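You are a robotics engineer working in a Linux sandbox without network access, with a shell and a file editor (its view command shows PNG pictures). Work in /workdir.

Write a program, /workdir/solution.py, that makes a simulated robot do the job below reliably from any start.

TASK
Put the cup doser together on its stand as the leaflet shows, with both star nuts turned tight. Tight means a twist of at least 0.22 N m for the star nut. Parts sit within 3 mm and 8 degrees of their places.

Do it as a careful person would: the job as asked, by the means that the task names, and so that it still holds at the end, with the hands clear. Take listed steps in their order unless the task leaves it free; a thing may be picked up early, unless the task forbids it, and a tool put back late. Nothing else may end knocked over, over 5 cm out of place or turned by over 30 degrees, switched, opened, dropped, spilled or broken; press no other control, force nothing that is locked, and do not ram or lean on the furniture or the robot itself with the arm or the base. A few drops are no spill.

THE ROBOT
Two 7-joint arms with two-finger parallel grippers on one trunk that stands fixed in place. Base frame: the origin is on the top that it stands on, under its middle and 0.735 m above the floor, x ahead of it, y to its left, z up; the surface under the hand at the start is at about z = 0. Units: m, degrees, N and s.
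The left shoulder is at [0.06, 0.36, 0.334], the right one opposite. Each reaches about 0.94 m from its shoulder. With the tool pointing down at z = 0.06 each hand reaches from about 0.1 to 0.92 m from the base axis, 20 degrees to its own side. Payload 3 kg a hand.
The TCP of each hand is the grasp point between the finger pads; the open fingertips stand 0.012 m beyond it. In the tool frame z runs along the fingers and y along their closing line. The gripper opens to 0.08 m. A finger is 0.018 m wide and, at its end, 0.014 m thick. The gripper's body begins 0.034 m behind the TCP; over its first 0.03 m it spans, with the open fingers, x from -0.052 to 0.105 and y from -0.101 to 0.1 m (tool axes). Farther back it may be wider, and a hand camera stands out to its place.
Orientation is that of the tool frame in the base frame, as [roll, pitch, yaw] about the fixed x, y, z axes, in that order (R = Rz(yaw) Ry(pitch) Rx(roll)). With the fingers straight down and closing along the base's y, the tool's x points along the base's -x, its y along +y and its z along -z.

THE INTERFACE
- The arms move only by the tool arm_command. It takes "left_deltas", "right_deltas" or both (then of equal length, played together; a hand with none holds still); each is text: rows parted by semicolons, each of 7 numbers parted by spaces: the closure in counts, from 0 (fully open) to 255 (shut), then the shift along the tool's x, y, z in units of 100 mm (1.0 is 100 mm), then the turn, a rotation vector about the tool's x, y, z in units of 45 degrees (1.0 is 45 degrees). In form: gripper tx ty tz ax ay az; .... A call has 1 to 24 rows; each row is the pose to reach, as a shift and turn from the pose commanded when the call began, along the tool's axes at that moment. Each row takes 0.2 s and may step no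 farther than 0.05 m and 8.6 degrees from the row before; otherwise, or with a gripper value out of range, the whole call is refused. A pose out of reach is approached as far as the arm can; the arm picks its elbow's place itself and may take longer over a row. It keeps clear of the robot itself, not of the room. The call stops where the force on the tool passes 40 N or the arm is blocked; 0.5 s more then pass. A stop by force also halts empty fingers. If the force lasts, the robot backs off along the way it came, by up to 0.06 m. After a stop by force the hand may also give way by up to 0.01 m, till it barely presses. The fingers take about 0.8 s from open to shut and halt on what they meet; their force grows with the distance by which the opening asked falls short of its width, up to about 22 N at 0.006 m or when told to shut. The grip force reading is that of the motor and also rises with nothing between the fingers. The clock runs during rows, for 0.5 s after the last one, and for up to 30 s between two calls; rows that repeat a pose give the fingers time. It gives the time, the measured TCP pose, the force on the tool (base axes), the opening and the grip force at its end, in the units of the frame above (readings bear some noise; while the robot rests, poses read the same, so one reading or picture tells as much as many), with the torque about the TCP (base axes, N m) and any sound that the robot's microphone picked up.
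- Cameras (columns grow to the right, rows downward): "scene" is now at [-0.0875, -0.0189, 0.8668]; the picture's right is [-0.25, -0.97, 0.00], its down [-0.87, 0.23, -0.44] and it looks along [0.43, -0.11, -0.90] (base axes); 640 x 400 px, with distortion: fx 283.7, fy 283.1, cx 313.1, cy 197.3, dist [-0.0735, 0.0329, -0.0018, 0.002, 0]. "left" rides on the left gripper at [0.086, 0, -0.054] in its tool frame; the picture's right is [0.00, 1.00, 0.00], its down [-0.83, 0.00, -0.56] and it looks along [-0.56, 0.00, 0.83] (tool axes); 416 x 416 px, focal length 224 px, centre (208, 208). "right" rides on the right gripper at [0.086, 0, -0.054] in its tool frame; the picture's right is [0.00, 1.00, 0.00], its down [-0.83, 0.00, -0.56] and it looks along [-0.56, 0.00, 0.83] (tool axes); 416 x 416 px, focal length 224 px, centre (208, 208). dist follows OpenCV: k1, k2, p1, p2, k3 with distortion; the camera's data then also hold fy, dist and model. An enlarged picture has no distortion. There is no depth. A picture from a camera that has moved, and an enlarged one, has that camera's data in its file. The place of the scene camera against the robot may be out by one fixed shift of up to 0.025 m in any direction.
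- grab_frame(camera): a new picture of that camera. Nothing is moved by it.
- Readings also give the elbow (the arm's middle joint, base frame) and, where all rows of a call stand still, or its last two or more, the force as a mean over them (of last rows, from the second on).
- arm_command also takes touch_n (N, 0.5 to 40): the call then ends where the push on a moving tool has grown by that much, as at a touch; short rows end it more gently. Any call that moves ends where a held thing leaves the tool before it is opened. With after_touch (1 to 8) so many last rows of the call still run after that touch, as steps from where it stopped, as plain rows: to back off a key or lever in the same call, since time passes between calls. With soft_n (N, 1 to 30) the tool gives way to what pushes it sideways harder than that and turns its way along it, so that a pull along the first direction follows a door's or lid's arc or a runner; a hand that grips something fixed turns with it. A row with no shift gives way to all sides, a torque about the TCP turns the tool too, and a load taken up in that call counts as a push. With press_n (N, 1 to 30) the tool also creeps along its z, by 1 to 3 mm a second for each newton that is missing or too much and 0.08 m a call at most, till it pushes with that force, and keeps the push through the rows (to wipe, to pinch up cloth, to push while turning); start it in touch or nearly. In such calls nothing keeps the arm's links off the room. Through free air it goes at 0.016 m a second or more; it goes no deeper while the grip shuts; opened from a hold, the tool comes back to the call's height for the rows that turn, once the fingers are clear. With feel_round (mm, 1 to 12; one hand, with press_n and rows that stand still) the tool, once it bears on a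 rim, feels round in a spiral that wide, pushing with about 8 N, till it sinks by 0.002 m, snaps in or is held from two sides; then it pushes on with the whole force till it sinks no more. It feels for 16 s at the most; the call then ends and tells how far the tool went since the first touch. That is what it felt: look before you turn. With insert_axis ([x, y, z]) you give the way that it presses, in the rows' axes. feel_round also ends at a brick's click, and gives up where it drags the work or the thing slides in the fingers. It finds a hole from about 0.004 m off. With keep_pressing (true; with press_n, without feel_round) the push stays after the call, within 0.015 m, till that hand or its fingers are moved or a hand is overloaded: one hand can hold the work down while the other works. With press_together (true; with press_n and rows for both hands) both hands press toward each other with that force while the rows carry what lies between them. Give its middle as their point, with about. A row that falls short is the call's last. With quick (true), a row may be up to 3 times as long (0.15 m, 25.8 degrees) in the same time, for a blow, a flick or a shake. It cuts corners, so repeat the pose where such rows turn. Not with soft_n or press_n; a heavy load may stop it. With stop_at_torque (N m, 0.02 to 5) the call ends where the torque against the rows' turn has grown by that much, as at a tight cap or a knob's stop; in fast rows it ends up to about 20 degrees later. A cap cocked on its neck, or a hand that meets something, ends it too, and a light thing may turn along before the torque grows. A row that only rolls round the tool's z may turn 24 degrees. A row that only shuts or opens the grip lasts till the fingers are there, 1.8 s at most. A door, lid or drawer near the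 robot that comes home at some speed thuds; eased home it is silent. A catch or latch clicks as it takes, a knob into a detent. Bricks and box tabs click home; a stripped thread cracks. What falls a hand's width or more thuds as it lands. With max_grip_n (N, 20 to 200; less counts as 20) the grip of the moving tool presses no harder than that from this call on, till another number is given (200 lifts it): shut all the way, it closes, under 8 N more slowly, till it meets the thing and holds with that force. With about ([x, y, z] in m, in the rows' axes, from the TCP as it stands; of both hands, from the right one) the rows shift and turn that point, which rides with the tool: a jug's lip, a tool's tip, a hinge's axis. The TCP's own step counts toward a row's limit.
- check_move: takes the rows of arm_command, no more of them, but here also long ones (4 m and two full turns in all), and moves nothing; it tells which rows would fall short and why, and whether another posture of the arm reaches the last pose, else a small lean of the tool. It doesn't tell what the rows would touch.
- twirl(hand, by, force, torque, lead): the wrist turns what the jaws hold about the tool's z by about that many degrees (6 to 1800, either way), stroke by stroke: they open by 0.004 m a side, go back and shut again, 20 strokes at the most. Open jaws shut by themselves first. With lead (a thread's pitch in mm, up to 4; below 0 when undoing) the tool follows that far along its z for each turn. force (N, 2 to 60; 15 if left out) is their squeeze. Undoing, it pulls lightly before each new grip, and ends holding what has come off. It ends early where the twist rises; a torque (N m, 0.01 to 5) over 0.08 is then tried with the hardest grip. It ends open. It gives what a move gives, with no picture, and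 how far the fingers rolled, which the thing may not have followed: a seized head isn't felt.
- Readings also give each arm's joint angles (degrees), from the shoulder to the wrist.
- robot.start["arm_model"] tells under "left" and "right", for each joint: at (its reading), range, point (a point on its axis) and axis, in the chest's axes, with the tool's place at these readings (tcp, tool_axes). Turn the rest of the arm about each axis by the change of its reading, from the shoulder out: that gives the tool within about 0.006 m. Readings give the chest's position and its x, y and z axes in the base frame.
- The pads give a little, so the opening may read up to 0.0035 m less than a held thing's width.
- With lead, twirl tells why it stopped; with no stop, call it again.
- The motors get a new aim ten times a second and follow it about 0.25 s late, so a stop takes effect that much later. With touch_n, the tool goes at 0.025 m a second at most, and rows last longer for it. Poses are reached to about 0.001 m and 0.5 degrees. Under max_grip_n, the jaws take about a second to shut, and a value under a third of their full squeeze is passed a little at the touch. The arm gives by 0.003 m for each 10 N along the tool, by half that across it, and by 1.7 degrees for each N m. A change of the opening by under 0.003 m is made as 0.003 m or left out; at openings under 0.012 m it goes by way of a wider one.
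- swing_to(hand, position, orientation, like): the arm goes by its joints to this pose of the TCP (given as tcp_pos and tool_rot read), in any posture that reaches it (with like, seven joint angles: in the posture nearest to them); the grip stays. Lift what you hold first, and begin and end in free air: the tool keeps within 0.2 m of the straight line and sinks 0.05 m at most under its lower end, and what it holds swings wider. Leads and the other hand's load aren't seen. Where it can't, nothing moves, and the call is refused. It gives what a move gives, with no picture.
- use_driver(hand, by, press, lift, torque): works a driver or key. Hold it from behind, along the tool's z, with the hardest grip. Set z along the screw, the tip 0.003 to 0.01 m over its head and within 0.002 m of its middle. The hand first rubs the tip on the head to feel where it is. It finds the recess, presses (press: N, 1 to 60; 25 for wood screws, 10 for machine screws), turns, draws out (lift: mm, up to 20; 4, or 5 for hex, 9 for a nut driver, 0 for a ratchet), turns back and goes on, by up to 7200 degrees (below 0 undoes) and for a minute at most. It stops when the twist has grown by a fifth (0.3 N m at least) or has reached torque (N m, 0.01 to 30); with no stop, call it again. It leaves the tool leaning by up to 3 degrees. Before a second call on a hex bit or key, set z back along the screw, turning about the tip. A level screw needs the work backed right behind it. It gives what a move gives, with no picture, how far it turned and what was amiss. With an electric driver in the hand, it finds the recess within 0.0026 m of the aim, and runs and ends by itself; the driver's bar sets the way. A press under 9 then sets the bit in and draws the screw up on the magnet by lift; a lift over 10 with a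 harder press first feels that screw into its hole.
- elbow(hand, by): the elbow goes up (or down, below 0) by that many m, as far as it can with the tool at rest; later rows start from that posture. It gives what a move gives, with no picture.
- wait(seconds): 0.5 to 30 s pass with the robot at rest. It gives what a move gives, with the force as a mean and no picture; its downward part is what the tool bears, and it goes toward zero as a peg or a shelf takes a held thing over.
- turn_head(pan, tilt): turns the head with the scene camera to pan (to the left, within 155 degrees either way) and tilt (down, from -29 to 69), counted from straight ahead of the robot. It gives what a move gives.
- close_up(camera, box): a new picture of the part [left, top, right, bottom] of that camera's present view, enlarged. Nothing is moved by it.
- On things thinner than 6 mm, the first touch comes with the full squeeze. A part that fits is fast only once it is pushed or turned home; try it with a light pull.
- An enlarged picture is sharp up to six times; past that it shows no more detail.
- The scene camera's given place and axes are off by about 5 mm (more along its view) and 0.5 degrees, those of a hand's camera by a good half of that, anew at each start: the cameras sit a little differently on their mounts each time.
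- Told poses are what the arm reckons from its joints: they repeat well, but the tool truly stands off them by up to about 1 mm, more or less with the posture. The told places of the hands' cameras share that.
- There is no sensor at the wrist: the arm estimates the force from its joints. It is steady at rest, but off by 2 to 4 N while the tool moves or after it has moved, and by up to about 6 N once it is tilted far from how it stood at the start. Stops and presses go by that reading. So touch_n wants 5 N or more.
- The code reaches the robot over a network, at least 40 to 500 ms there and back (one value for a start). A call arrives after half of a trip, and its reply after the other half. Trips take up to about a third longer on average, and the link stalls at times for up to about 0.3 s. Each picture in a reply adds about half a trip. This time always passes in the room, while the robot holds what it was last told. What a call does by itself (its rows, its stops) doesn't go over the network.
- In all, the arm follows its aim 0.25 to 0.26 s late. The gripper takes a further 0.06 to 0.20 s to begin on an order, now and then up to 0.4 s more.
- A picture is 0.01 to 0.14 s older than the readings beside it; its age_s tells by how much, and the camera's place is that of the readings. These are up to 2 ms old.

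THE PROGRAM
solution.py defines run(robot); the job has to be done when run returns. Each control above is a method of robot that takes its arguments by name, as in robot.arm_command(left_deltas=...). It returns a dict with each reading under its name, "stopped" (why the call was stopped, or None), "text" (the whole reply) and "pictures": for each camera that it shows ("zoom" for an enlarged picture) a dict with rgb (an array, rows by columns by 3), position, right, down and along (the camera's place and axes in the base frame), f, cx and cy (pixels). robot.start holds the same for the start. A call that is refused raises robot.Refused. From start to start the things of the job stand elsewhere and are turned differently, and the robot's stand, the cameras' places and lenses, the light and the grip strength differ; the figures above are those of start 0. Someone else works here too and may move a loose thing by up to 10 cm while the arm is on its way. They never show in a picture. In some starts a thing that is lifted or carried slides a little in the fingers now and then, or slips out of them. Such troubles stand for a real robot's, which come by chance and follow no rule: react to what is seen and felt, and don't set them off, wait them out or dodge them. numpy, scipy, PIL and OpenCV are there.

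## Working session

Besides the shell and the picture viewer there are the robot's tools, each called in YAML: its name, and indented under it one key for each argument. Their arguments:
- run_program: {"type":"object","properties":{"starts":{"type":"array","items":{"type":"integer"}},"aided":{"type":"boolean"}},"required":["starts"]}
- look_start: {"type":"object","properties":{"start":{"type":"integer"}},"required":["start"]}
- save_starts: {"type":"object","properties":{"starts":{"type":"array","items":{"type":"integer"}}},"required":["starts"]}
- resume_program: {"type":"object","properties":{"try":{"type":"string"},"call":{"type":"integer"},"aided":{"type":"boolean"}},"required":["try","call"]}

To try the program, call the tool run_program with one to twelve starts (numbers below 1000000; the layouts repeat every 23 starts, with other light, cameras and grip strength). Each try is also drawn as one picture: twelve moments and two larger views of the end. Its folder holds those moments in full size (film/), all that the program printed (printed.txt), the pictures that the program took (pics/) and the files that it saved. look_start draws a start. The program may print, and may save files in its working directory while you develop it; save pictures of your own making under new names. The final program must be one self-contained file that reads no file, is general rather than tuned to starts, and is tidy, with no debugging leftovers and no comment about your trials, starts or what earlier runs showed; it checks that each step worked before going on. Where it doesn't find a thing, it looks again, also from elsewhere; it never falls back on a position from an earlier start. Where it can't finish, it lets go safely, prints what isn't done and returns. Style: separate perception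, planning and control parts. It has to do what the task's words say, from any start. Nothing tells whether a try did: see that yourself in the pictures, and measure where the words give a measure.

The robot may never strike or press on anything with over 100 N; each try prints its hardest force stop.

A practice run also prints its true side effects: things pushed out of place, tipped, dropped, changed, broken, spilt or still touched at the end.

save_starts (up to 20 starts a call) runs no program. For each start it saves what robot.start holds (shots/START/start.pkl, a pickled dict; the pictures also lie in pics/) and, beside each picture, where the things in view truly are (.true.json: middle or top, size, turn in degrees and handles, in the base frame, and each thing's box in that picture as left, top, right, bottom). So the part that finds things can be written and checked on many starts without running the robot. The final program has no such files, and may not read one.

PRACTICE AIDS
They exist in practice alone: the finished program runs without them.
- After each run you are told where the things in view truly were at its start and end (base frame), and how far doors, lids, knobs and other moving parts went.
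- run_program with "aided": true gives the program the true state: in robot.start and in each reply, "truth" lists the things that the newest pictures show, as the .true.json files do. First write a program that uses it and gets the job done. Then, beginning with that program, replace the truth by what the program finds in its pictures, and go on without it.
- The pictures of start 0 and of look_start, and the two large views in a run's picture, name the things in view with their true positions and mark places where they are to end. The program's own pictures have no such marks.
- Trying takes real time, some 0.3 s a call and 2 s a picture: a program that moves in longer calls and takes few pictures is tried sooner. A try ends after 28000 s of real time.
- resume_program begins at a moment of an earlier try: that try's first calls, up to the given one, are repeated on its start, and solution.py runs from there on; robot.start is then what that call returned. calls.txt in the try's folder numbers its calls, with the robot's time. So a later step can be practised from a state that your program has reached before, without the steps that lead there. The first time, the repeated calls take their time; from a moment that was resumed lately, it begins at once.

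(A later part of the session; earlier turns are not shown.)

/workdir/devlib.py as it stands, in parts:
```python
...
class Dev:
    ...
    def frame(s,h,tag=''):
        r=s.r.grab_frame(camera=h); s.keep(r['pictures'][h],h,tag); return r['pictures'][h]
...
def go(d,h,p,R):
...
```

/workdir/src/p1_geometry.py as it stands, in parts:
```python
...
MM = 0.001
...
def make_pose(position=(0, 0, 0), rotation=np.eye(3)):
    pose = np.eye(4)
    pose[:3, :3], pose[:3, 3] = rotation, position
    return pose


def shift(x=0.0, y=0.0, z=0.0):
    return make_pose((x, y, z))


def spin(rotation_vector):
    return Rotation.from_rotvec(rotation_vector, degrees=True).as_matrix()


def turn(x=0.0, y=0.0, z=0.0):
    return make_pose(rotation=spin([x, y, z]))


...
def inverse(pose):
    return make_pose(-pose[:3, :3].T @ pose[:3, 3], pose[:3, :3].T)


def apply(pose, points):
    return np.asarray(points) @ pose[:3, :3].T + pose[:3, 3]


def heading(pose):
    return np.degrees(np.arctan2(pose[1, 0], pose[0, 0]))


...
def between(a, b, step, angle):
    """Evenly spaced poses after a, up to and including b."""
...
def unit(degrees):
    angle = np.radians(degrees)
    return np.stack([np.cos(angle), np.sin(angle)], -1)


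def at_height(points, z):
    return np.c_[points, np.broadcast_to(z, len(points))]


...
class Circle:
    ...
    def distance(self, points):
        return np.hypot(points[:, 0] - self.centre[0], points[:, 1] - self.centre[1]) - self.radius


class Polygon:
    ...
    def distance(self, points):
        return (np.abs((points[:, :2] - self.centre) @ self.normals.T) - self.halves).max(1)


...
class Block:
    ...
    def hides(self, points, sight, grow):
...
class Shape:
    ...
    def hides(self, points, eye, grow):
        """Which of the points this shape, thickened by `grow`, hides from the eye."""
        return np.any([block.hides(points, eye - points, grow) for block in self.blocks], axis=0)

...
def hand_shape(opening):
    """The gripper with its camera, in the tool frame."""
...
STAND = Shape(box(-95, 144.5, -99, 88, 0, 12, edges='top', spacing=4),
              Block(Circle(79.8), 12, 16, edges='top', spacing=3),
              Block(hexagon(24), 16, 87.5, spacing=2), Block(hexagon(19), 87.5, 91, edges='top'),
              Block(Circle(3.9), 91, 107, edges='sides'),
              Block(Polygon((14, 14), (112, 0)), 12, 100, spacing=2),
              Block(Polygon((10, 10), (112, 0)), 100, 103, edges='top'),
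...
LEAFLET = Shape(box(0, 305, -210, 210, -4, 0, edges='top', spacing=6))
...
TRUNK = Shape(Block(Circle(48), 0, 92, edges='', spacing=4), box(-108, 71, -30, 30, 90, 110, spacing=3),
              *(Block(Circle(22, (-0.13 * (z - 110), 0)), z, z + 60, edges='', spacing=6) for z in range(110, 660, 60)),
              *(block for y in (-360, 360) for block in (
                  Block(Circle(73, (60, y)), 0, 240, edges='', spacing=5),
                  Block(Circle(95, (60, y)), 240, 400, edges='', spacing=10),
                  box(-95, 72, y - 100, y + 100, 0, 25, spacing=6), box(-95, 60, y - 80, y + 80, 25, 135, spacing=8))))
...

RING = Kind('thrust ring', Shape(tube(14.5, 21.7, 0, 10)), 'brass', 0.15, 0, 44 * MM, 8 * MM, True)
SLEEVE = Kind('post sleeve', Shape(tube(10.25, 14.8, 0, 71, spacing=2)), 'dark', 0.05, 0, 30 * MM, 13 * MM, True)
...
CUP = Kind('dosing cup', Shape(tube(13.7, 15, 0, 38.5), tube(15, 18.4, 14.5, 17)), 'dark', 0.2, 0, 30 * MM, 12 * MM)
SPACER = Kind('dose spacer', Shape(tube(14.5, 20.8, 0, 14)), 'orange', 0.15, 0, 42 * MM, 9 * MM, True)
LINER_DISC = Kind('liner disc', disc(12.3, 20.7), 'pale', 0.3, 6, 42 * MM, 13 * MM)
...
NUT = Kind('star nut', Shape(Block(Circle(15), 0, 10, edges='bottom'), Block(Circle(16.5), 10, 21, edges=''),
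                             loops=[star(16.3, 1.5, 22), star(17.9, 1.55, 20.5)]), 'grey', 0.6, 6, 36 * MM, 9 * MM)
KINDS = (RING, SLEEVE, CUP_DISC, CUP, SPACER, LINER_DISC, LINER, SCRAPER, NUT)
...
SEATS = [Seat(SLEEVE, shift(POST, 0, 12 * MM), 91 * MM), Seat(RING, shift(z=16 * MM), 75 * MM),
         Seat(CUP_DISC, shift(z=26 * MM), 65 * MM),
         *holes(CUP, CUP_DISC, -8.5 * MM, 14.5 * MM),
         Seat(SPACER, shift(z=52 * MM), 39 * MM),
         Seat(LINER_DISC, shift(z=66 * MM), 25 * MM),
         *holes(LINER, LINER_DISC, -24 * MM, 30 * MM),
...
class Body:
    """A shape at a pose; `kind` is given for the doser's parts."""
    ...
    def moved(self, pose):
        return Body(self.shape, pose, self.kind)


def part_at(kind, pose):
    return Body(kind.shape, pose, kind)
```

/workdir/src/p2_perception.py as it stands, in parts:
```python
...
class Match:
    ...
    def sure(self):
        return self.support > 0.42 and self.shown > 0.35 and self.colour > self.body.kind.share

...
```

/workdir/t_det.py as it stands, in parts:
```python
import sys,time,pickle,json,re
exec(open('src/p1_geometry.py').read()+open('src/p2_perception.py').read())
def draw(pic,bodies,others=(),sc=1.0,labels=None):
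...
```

```bash
cd /workdir && python3 - <<'E'
s=open('src/p2_perception.py').read()
s=s.replace("return self.support > 0.42 and self.shown > 0.35 and self.colour > self.body.kind.share","return self.support > 0.72 - 0.3 * self.shown and self.shown > 0.3 and self.colour > self.body.kind.share")
open('src/p2_perception.py','w').write(s)
s=open('src/p1_geometry.py').read()
s=s.replace("'brass', 0.15,","'brass', 0.08,").replace("'orange', 0.15,","'orange', 0.1,")
open('src/p1_geometry.py','w').write(s)
E
cat > src/p3_planning.py <<'E'


# --------------------------------------------------------------------------------------
# Planning
# --------------------------------------------------------------------------------------

CAMERA = np.array([0.086, 0, -0.054])       # a hand's camera and its line of sight, in the tool frame
SIGHT = np.array([-0.5624, 0, 0.8269])
FINGERTIP = 12 * MM                         # beyond the TCP
PARKED = np.array([-90, 5, 0, 95, 0, 80, 0.0])


def about_z(angles):
    cos, sin, zero = np.cos(angles), np.sin(angles), np.zeros_like(angles)
    return np.stack([cos, -sin, zero, sin, cos, zero, zero, zero, zero + 1], -1).reshape(*np.shape(angles), 3, 3)


def about_y(angles):
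    cos, sin, zero = np.cos(angles), np.sin(angles), np.zeros_like(angles)
    return np.stack([cos, zero, sin, zero, zero + 1, zero, -sin, zero, cos], -1).reshape(*np.shape(angles), 3, 3)


def pointing_down(yaw, tilt=0.0):
    """A tool orientation. With no yaw its camera is on the robot's side; tilt lowers the camera."""
    return turn(z=yaw) @ turn(y=180 - tilt)


class Chain:
    """The kinematics of one arm; the left arm mirrors the right one."""
    LOW = np.array([-164, -99, -164, 6, -164, -33, -209.0])
    HIGH = np.array([164, 99, 164, 174, 164, 179, 119.0])
    UPPER_ARM, FOREARM, HAND = np.array([[0.0825, 0, 0.316], [-0.0825, 0, 0.384], [-0.088, 0, 0.207]])

    def __init__(self, side):
        mirror = 1 if side == 'right' else -1
        self.shoulder = np.array([0.06, -0.36 * mirror, 0.334])
        self.signs = np.array([mirror, 1] * 3 + [mirror])

    def forward(self, joints):
        """The tool's pose, and points along the middle of the arm."""
        q = np.radians(joints * self.signs)
        upper = about_z(q[0]) @ about_y(q[1]) @ about_z(q[2])
        fore = upper @ about_y(q[3])
        hand = fore @ about_z(q[4]) @ about_y(q[5])
        elbow = self.shoulder + upper @ self.UPPER_ARM
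        wrist = elbow + fore @ self.FOREARM
        links = np.vstack([elbow, np.linspace(elbow + fore[:, 0] * self.FOREARM[0], wrist, 6)])
        return make_pose(wrist + hand @ self.HAND, hand @ about_z(q[6])), links

    def postures(self, pose):
        """Joint angles that reach a pose, for many angles of the last joint."""
        q7 = np.radians(np.arange(self.LOW[6], self.HIGH[6], 1.5)) * self.signs[6]
        hand = pose[:3, :3] @ about_z(-q7)
        reach = pose[:3, 3] - hand @ self.HAND - self.shoulder
        a, b = np.linalg.norm(self.UPPER_ARM), np.linalg.norm(self.FOREARM)
        bend = np.arcsin(self.UPPER_ARM[0] / a) - np.arcsin(self.FOREARM[0] / b)
        local = np.einsum('nji,nj->ni', hand, reach)
        found = []
        with np.errstate(invalid='ignore'):
            q4 = np.arccos(((reach ** 2).sum(1) - a * a - b * b) / (2 * a * b)) + bend
            fore = self.UPPER_ARM @ about_y(q4) + self.FOREARM
            spread = np.arccos(fore[:, 2] / np.hypot(local[:, 0], local[:, 2]))
            for q6 in np.arctan2(-local[:, 0], local[:, 2]) + [spread, -spread]:
                turned = np.einsum('nij,nj->ni', about_y(q6), local)
                q5 = np.arctan2(fore[:, 1], fore[:, 0]) - np.arctan2(turned[:, 1], turned[:, 0])
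                upper = hand @ about_y(-q6) @ about_z(-q5) @ about_y(-q4)
                found += [np.c_[np.arctan2(k * upper[:, 1, 2], k * upper[:, 0, 2]), k * np.arccos(upper[:, 2, 2]),
                                np.arctan2(k * upper[:, 2, 1], -k * upper[:, 2, 0]), q4, q5, q6, q7] for k in (1, -1)]
            joints = np.degrees(np.vstack(found)) * self.signs
            joints[:, :6] = (joints[:, :6] + 180) % 360 - 180
            return joints[(self.slack(joints) > 3) & (np.abs(joints[:, [2, 4]]).max(1) < 100)]

    def slack(self, joints):
        return np.minimum(joints - self.LOW, self.HIGH - joints).min(-1)

    def strain(self, joints):
        """How awkward a posture is: near a joint's limit, twisted or stretched."""
        return (0.3 * np.maximum(15 - self.slack(joints), 0) + 0.1 * np.maximum(55 - joints[..., 3], 0)
                + np.abs(joints - (0, 0, 0, 0, 0, 0, -45)) @ (0.006, 0, 0.02, 0, 0.02, 0, 0.006))

    def posture(self, pose, near=None):
        """The least awkward posture that reaches a pose, or one near to a given posture."""
        options = self.postures(pose)
        if not len(options):
            return None
        cost = self.strain(options) + (0 if near is None else 0.1 * np.linalg.norm(options - near, axis=1))
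        return options[cost.argmin()]

    def follow(self, poses):
        """Postures for poses in a row, with no jump between them."""
        joints = [self.posture(poses[0])]
        for pose in poses[1:]:
            joints.append(None if joints[-1] is None else self.posture(pose, joints[-1]))
            if joints[-1] is None or np.abs(joints[-1] - joints[-2]).max() > 45:
                return None
        return np.array(joints)


class Space:
    """The table and everything on it that an arm has to keep clear of."""

    def __init__(self, bodies):
        self.tree = cKDTree(np.vstack([body.surface for body in bodies]))

    def gap(self, body, limit=0.015):
        near = self.tree.data[self.tree.query_ball_point(body.middle, body.shape.radius + limit)]
        return body.shape.distance(apply(inverse(body.pose), near), limit)

    def tool_gap(self, tool, riders, limit=0.015):
        """The least gap around the bodies that ride with the tool, which are given in its frame."""
        return min(self.gap(rider.moved(tool @ rider.pose), limit) for rider in riders)

    def arm_gap(self, links):
        return min(self.tree.query(links)[0].min(), links[:, 2].min()) - 0.07


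def hand_at(opening, pose=np.eye(4)):
    return Body(hand_shape(round(opening, 3)), pose)


@dataclass
class Approach:
    """A straight way in through `poses`, begun in `posture`."""
    side: str
    poses: list
    posture: np.ndarray
    cost: float


def approach(side, space, poses, cost=0.0):
    chain = Chain(side)
    joints = chain.follow(poses)
    if joints is None or min(space.arm_gap(chain.forward(q)[1]) for q in joints[[0, -1]]) < 0.01:
        return None
    return Approach(side, poses, joints[0], cost + chain.strain(joints).max())


def cheapest(options):
    return min((option for option in options if option), key=lambda option: option.cost, default=None)


def tightness(gap):
    """The cost of passing something at a small gap."""
    return 25 * (max(0.0, 1 - gap / 0.015)) ** 2


def way_gap(space, poses, riders):
    """The least gap on the way through poses, tried from its far end, where it is tightest."""
    way = poses[:1] + [pose for a, b in zip(poses, poses[1:]) for pose in between(a, b, 0.03, 15)]
    gap = np.inf
    for pose in reversed(way):
        gap = min(gap, space.tool_gap(pose, riders))
        if gap < 0:
            break
    return gap


def swing_is_clear(chain, space, start, end, riders, margins):
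    """Whether the swing by the joints from one posture to another keeps its margin all the way."""
    count = int(np.abs(end - start) @ (0.6, 0.6, 0.4, 0.5, 0.25, 0.25, 0.12) / 1.3) + 2
    for share in sorted(np.linspace(0, 1, count), key=lambda share: abs(share - 0.5)):
        tool, links = chain.forward(start + share * (end - start))
        margin = min(0.025, margins[0] + 0.1 * share, margins[1] + 0.1 * (1 - share))
        lowest = min(apply(tool, rider.surface)[:, 2].min() for rider in riders)
        if min(space.tool_gap(tool, riders, 0.03), space.arm_gap(links) + 0.015, lowest - 0.01) < margin:
            return False
    return True


def short_swings(chain, start, end):
    """Splits a swing into pieces that keep close to straight lines."""
    a, middle, b = (chain.forward(q)[0][:3, 3] for q in (start, (start + end) / 2, end))
    if np.linalg.norm(middle - (a + b) / 2) < 0.12 and middle[2] > min(a[2], b[2]) - 0.025:
        return [end]
    return short_swings(chain, start, (start + end) / 2) + short_swings(chain, (start + end) / 2, end)


def route(chain, space, start, end, riders):
    """Postures to swing through from one posture to another, over or around whatever is in the way."""
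    a, b = chain.forward(start)[0], chain.forward(end)[0]
    margins = [min(space.tool_gap(pose, riders, 0.03), 0.03) - 0.003 for pose in (a, b)]
    halfway = chain.forward((start + end) / 2)[0]
    straight = make_pose((a[:3, 3] + b[:3, 3]) / 2, halfway[:3, :3])
    detours = [[]]
    for rise in (0.03, 0.07, 0.12, 0.2):
        up = shift(z=rise)
        middles = [(0.5, up @ halfway), (0.5, up @ straight)]
        middles += [(0.5, shift(*0.12 * unit(angle), rise) @ straight) for angle in range(0, 360, 90)]
        ends = [(0, up @ a), (1, up @ b)]
        detours += [[middles[0]], [middles[1]], ends[:1], ends[1:], ends, [ends[0], middles[1], ends[1]]]
        detours += [[middle] for middle in middles[2:]] + [[ends[0], middle, ends[1]] for middle in middles[2:]]
    for detour in detours:
        vias = [chain.posture(pose, start + share * (end - start)) for share, pose in detour]
        if any(via is None for via in vias):
            continue
        stops, slack = [start, *vias, end], [margins[0], *[min(margins) + 0.01] * len(vias), margins[1]]
        if all(swing_is_clear(chain, space, *stops[i:i + 2], riders, slack[i:i + 2]) for i in range(len(stops) - 1)):
            return [q for first, second in zip(stops, stops[1:]) for q in short_swings(chain, first, second)]
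    return None


def hidden_share(points, tool, bodies):
    """How much of the points the bodies hide from the camera of a tool at that pose."""
    eye = apply(tool, CAMERA)
    return np.any([body.shape.hides(apply(inverse(body.pose), points), apply(inverse(body.pose), eye), 0)
                   for body in bodies], axis=0).mean()


def plan_view(side, space, point, distance, bodies):
    """A pose from which a hand's camera sees the table around a point."""
    around = point + at_height(0.06 * unit(np.arange(0, 360, 45)), 0)
    options = []
    for yaw, tilt in itertools.product(range(0, 360, 30), (-20, 0, 15)):
        tool = pointing_down(yaw, tilt)
        tool = shift(*point - apply(tool, CAMERA + distance * SIGHT)) @ tool
        if space.tool_gap(tool, [hand_at(0.08)], 0.04) > 0.035:
            options.append(approach(side, space, [tool], 10 * hidden_share(around, tool, bodies) + 0.03 * abs(tilt + 15)))
    return cheapest(options)


@dataclass
class Grip:
    """A way to take a part: the poses above it, just over it and around it."""
    poses: list
    opening: float
    cost: float


def grips(part, space, tilts=(0,)):
    """The clear ways to take an upright part from above."""
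    kind = part.kind
    yaws = {0: np.arange(0, 360, 15), 1: (0, 180), 6: np.arange(0, 360, 15)}[kind.symmetry]
    found = []
    for yaw, tilt in itertools.product(np.arange(0, 360, 30) if kind is NUT else yaws, tilts):
        for play, overlap, cost in ((7 * MM, kind.overlap, 0), (4 * MM, kind.overlap, 4), (4 * MM, 5.5 * MM, 8)):
            tool = (part.pose @ shift(z=kind.shape.height - overlap / 2) @ pointing_down(yaw, tilt)
                    @ shift(z=overlap / 2 - FINGERTIP))
            hand = hand_at(kind.width + 2 * play)
            tool = shift(z=max(0, 2 * MM - apply(tool, hand.surface)[:, 2].min())) @ tool
            near = tool @ shift(z=-overlap - 0.012 - 0.0003 * abs(tilt))
            above = near @ shift(z=-max(0.05, 0.115 - near[2, 3]))
            gap = way_gap(space, [above, near, tool], [hand])
            if gap > 3 * MM and hand.shape.distance(apply(inverse(tool), part.surface), 1) > 2 * MM:
                found.append(Grip([above, near, tool], kind.width + 2 * play, cost + tightness(gap) + 0.1 * abs(tilt)))
                break
    return found


def fittings(seat, place, space, held):
    """The clear ways to bring a part, held at `held` in the tool's frame, to its place.

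    Each is a cost and the tool's poses above the stand, at the mouth of the seat, and as far down as the hand can go.
    """
    kind = seat.kind
    hand = hand_at(kind.width + 2 * RELEASE)
    found = []
    for yaw in headings_alike(kind):
        seated = place @ turn(z=yaw) @ inverse(held)
        for short in np.arange(0, seat.depth - 0.012, 0.002):
            gap = space.tool_gap(shift(z=short) @ seated, [hand])
            if gap > 2.5 * MM:
                poses = [shift(z=z) @ seated for z in (0.145 - place[2, 3], seat.depth + 3 * MM, short)]
                gap = way_gap(space, poses, [hand])
                if gap > 2.5 * MM:
                    found.append((tightness(gap) + 1000 * short, poses))
                break
    return found


def headings_alike(kind):
    return np.arange(0, 360, 360 / kind.symmetry if kind.symmetry and kind is not NUT else 15)


RELEASE = 3 * MM    # how far each finger opens to let go
E
cat > t_plan.py <<'E'
exec(open('t_det.py').read().split("if __name__")[0]); exec(open('src/p3_planning.py').read())
KN={k.name:k for k in KINDS}
np.set_printoptions(precision=3,suppress=True,linewidth=170)
def load(s):
    D=pickle.load(open(f'v/det{s}.pkl','rb')); st=Body(STAND,D['stand'])
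    fixed=[st,Body(TRUNK,np.eye(4))]+[Body(LEAFLET,p) for p in D['leaf']]
    parts=[part_at(KN[n],make_pose(p[:3,3]*(1,1,0),spin([0,0,heading(p)]))) for n,p,su,c,sh in D['parts'] if su>.72-.3*sh]
    return st,fixed,parts
if __name__=='__main__':
  for s in map(int,sys.argv[1:]):
    st,fixed,parts=load(s); print('start',s,st.pose[:2,3]); fitted=[]
    for seat in SEATS:
        base=st if seat.on is None else [b for b in fitted if b.kind is seat.on][0]
        place=base.pose@seat.pose; c=[p for p in parts if p.kind is seat.kind]
        if c:
            t=time.time(); p=c[0]; parts.remove(p); sp=Space(fixed+fitted+parts); G=grips(p,sp); t1=time.time()
            A={h:cheapest(approach(h,sp,g.poses,g.cost) for g in G) for h in('left','right')}; t2=time.time()
            held=inverse(G[0].poses[-1])@p.pose if G else None
            F=fittings(seat,place,sp,held) if G else []; t3=time.time()
            B={h:cheapest(approach(h,sp,f[1],f[0]) for f in F) for h in('left','right')}
            f=lambda A:' '.join(f'{a.cost:5.1f}' if a else '   --' for a in A.values())
            print(f'  {p.kind.name:12}',p.pose[:2,3],f'grips {len(G):2}',f(A),f'| fits {len(F):2}',f(B),np.diff([t,t1,t2,t3,time.time()]).round(1),'' if any(A[h] and B[h] for h in A) else 'XXXX')
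        fitted.append(part_at(seat.kind,place))
E
OMP_NUM_THREADS=1 python3 t_plan.py 0 3
```

```text
start 0 [ 0.379 -0.188]
  post sleeve  [ 0.514 -0.217] grips 24   0.8   0.3 | fits 24  22.4  25.2 [0.1 0.1 0.1 0.1] 
  thrust ring  [0.222 0.034] grips 24   1.7   0.5 | fits 24  62.4  63.4 [0.1 0.1 0.4 0.1] 
  cup disc     [0.424 0.094] grips 24   0.3   0.4 | fits  6  37.9  38.9 [0.1 0.1 0.1 0. ] 
  dosing cup   [0.263 0.156] grips 24   6.9   0.5 | fits  6   8.9   9.9 [0.  0.1 0.  0. ] 
  dosing cup   [0.583 0.101] grips  3  15.7  14.8 | fits  8   2.2   1.7 [0.1 0.  0.  0. ] 
  dosing cup   [ 0.202 -0.055] grips 24   0.5   3.0 | fits 11   3.0   1.5 [0.  0.1 0.1 0.1] 
  dosing cup   [0.391 0.231] grips 24   1.8   0.4 | fits 11   2.3   1.6 [0.  0.1 0.  0.1] 
  dosing cup   [0.614 0.167] grips 22   0.2   0.5 | fits 11   2.0   4.2 [0.  0.1 0.1 0.1] 
  dosing cup   [0.113 0.221] grips  5    --   6.8 | fits  8   9.5    -- [0.1 0.  0.1 0. ] XXXX
  liner disc   [ 0.405 -0.48 ] grips 24    --   1.3 | fits  6   3.1   4.1 [0.1 0.1 0.  0. ] 
  cup liner    [ 0.452 -0.698] grips 24    --   0.3 | fits 14  15.9  17.9 [0.  0.1 0.1 0.1] 
  cup liner    [ 0.56  -0.485] grips 24    --   0.1 | fits 16  16.2  16.3 [0.  0.1 0.1 0.1] 
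  cup liner    [ 0.513 -0.349] grips 13    --   0.3 | fits 16  15.9  15.8 [0.1 0.  0.1 0.1] 
  cup liner    [ 0.19 -0.18] grips 24   0.6    -- | fits 14  15.9  15.8 [0.  0.1 0.1 0.1] 
  cup liner    [ 0.227 -0.347] grips 10   0.6    -- | fits 16  16.2  24.0 [0.1 0.  0.1 0.1] 
  scraper      [ 0.203 -0.118] grips  2   1.2  11.3 | fits  1   7.6  11.3 [0. 0. 0. 0.] 
  star nut     [ 0.49  -0.283] grips  2  19.6  19.4 | fits 24   0.4   1.4 [0.1 0.  0.  0.1] 
start 3 [0.348 0.068]
  post sleeve  [ 0.383 -0.116] grips 18   0.4   0.3 | fits 24  22.6  22.4 [0.1 0.1 0.1 0.1] 
  thrust ring  [0.028 0.225] grips  0    --    -- | fits  0    --    -- [0.1 0.  0.  0. ] XXXX
  cup disc     [0.357 0.278] grips 24    --   0.4 | fits  6  37.8  37.9 [0.1 0.1 0.  0. ] 
  dosing cup   [0.182 0.151] grips 24    --   0.5 | fits  6   8.9   8.5 [0.  0.1 0.  0. ] 
  dosing cup   [0.44  0.447] grips 24   0.4    -- | fits  8   4.1   2.8 [0.  0.1 0.  0. ] 
  dosing cup   [0.611 0.458] grips 24   0.1    -- | fits 11   2.3   1.8 [0.  0.1 0.  0.1] 
  dosing cup   [0.337 0.419] grips 24    --    -- | fits 11   3.4   1.7 [0. 0. 0. 0.] XXXX
  dose spacer  [ 0.012 -0.116] grips  6    --    -- | fits 24  21.8  21.9 [0.1 0.  0.1 0.1] XXXX
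  liner disc   [ 0.304 -0.247] grips 24   0.4    -- | fits  6   3.0   3.1 [0.1 0.1 0.  0. ] 
  cup liner    [ 0.482 -0.473] grips 24    --   0.2 | fits 14  15.8  16.9 [0.  0.1 0.1 0.1] 
  cup liner    [ 0.444 -0.362] grips 24    --   0.8 | fits 16  16.8  16.3 [0.  0.1 0.1 0.1] 
  cup liner    [ 0.515 -0.335] grips 24    --   0.1 | fits 16  15.8  16.0 [0.  0.1 0.1 0.1] 
  cup liner    [ 0.341 -0.456] grips 24    --    -- | fits 14  16.4  15.9 [0.  0.  0.1 0.1] XXXX
  cup liner    [ 0.386 -0.371] grips 24   2.5   3.3 | fits 16  17.6  16.2 [0.  0.1 0.1 0.1] 
  cup liner    [ 0.209 -0.084] grips 24   0.5   5.0 | fits 16  16.8  17.3 [0.  0.1 0.1 0.1] 
  scraper      [0.51  0.344] grips  2   1.8    -- | fits  1   7.5    -- [0. 0. 0. 0.] 
  star nut     [0.155 0.061] grips  9   5.1   0.9 | fits 24   2.1   1.4 [0.  0.  0.  0.1] 
  star nut     [0.184 0.269] grips  4    --   1.4 | fits 24   1.4   5.1 [0.  0.  0.  0.1] 
```

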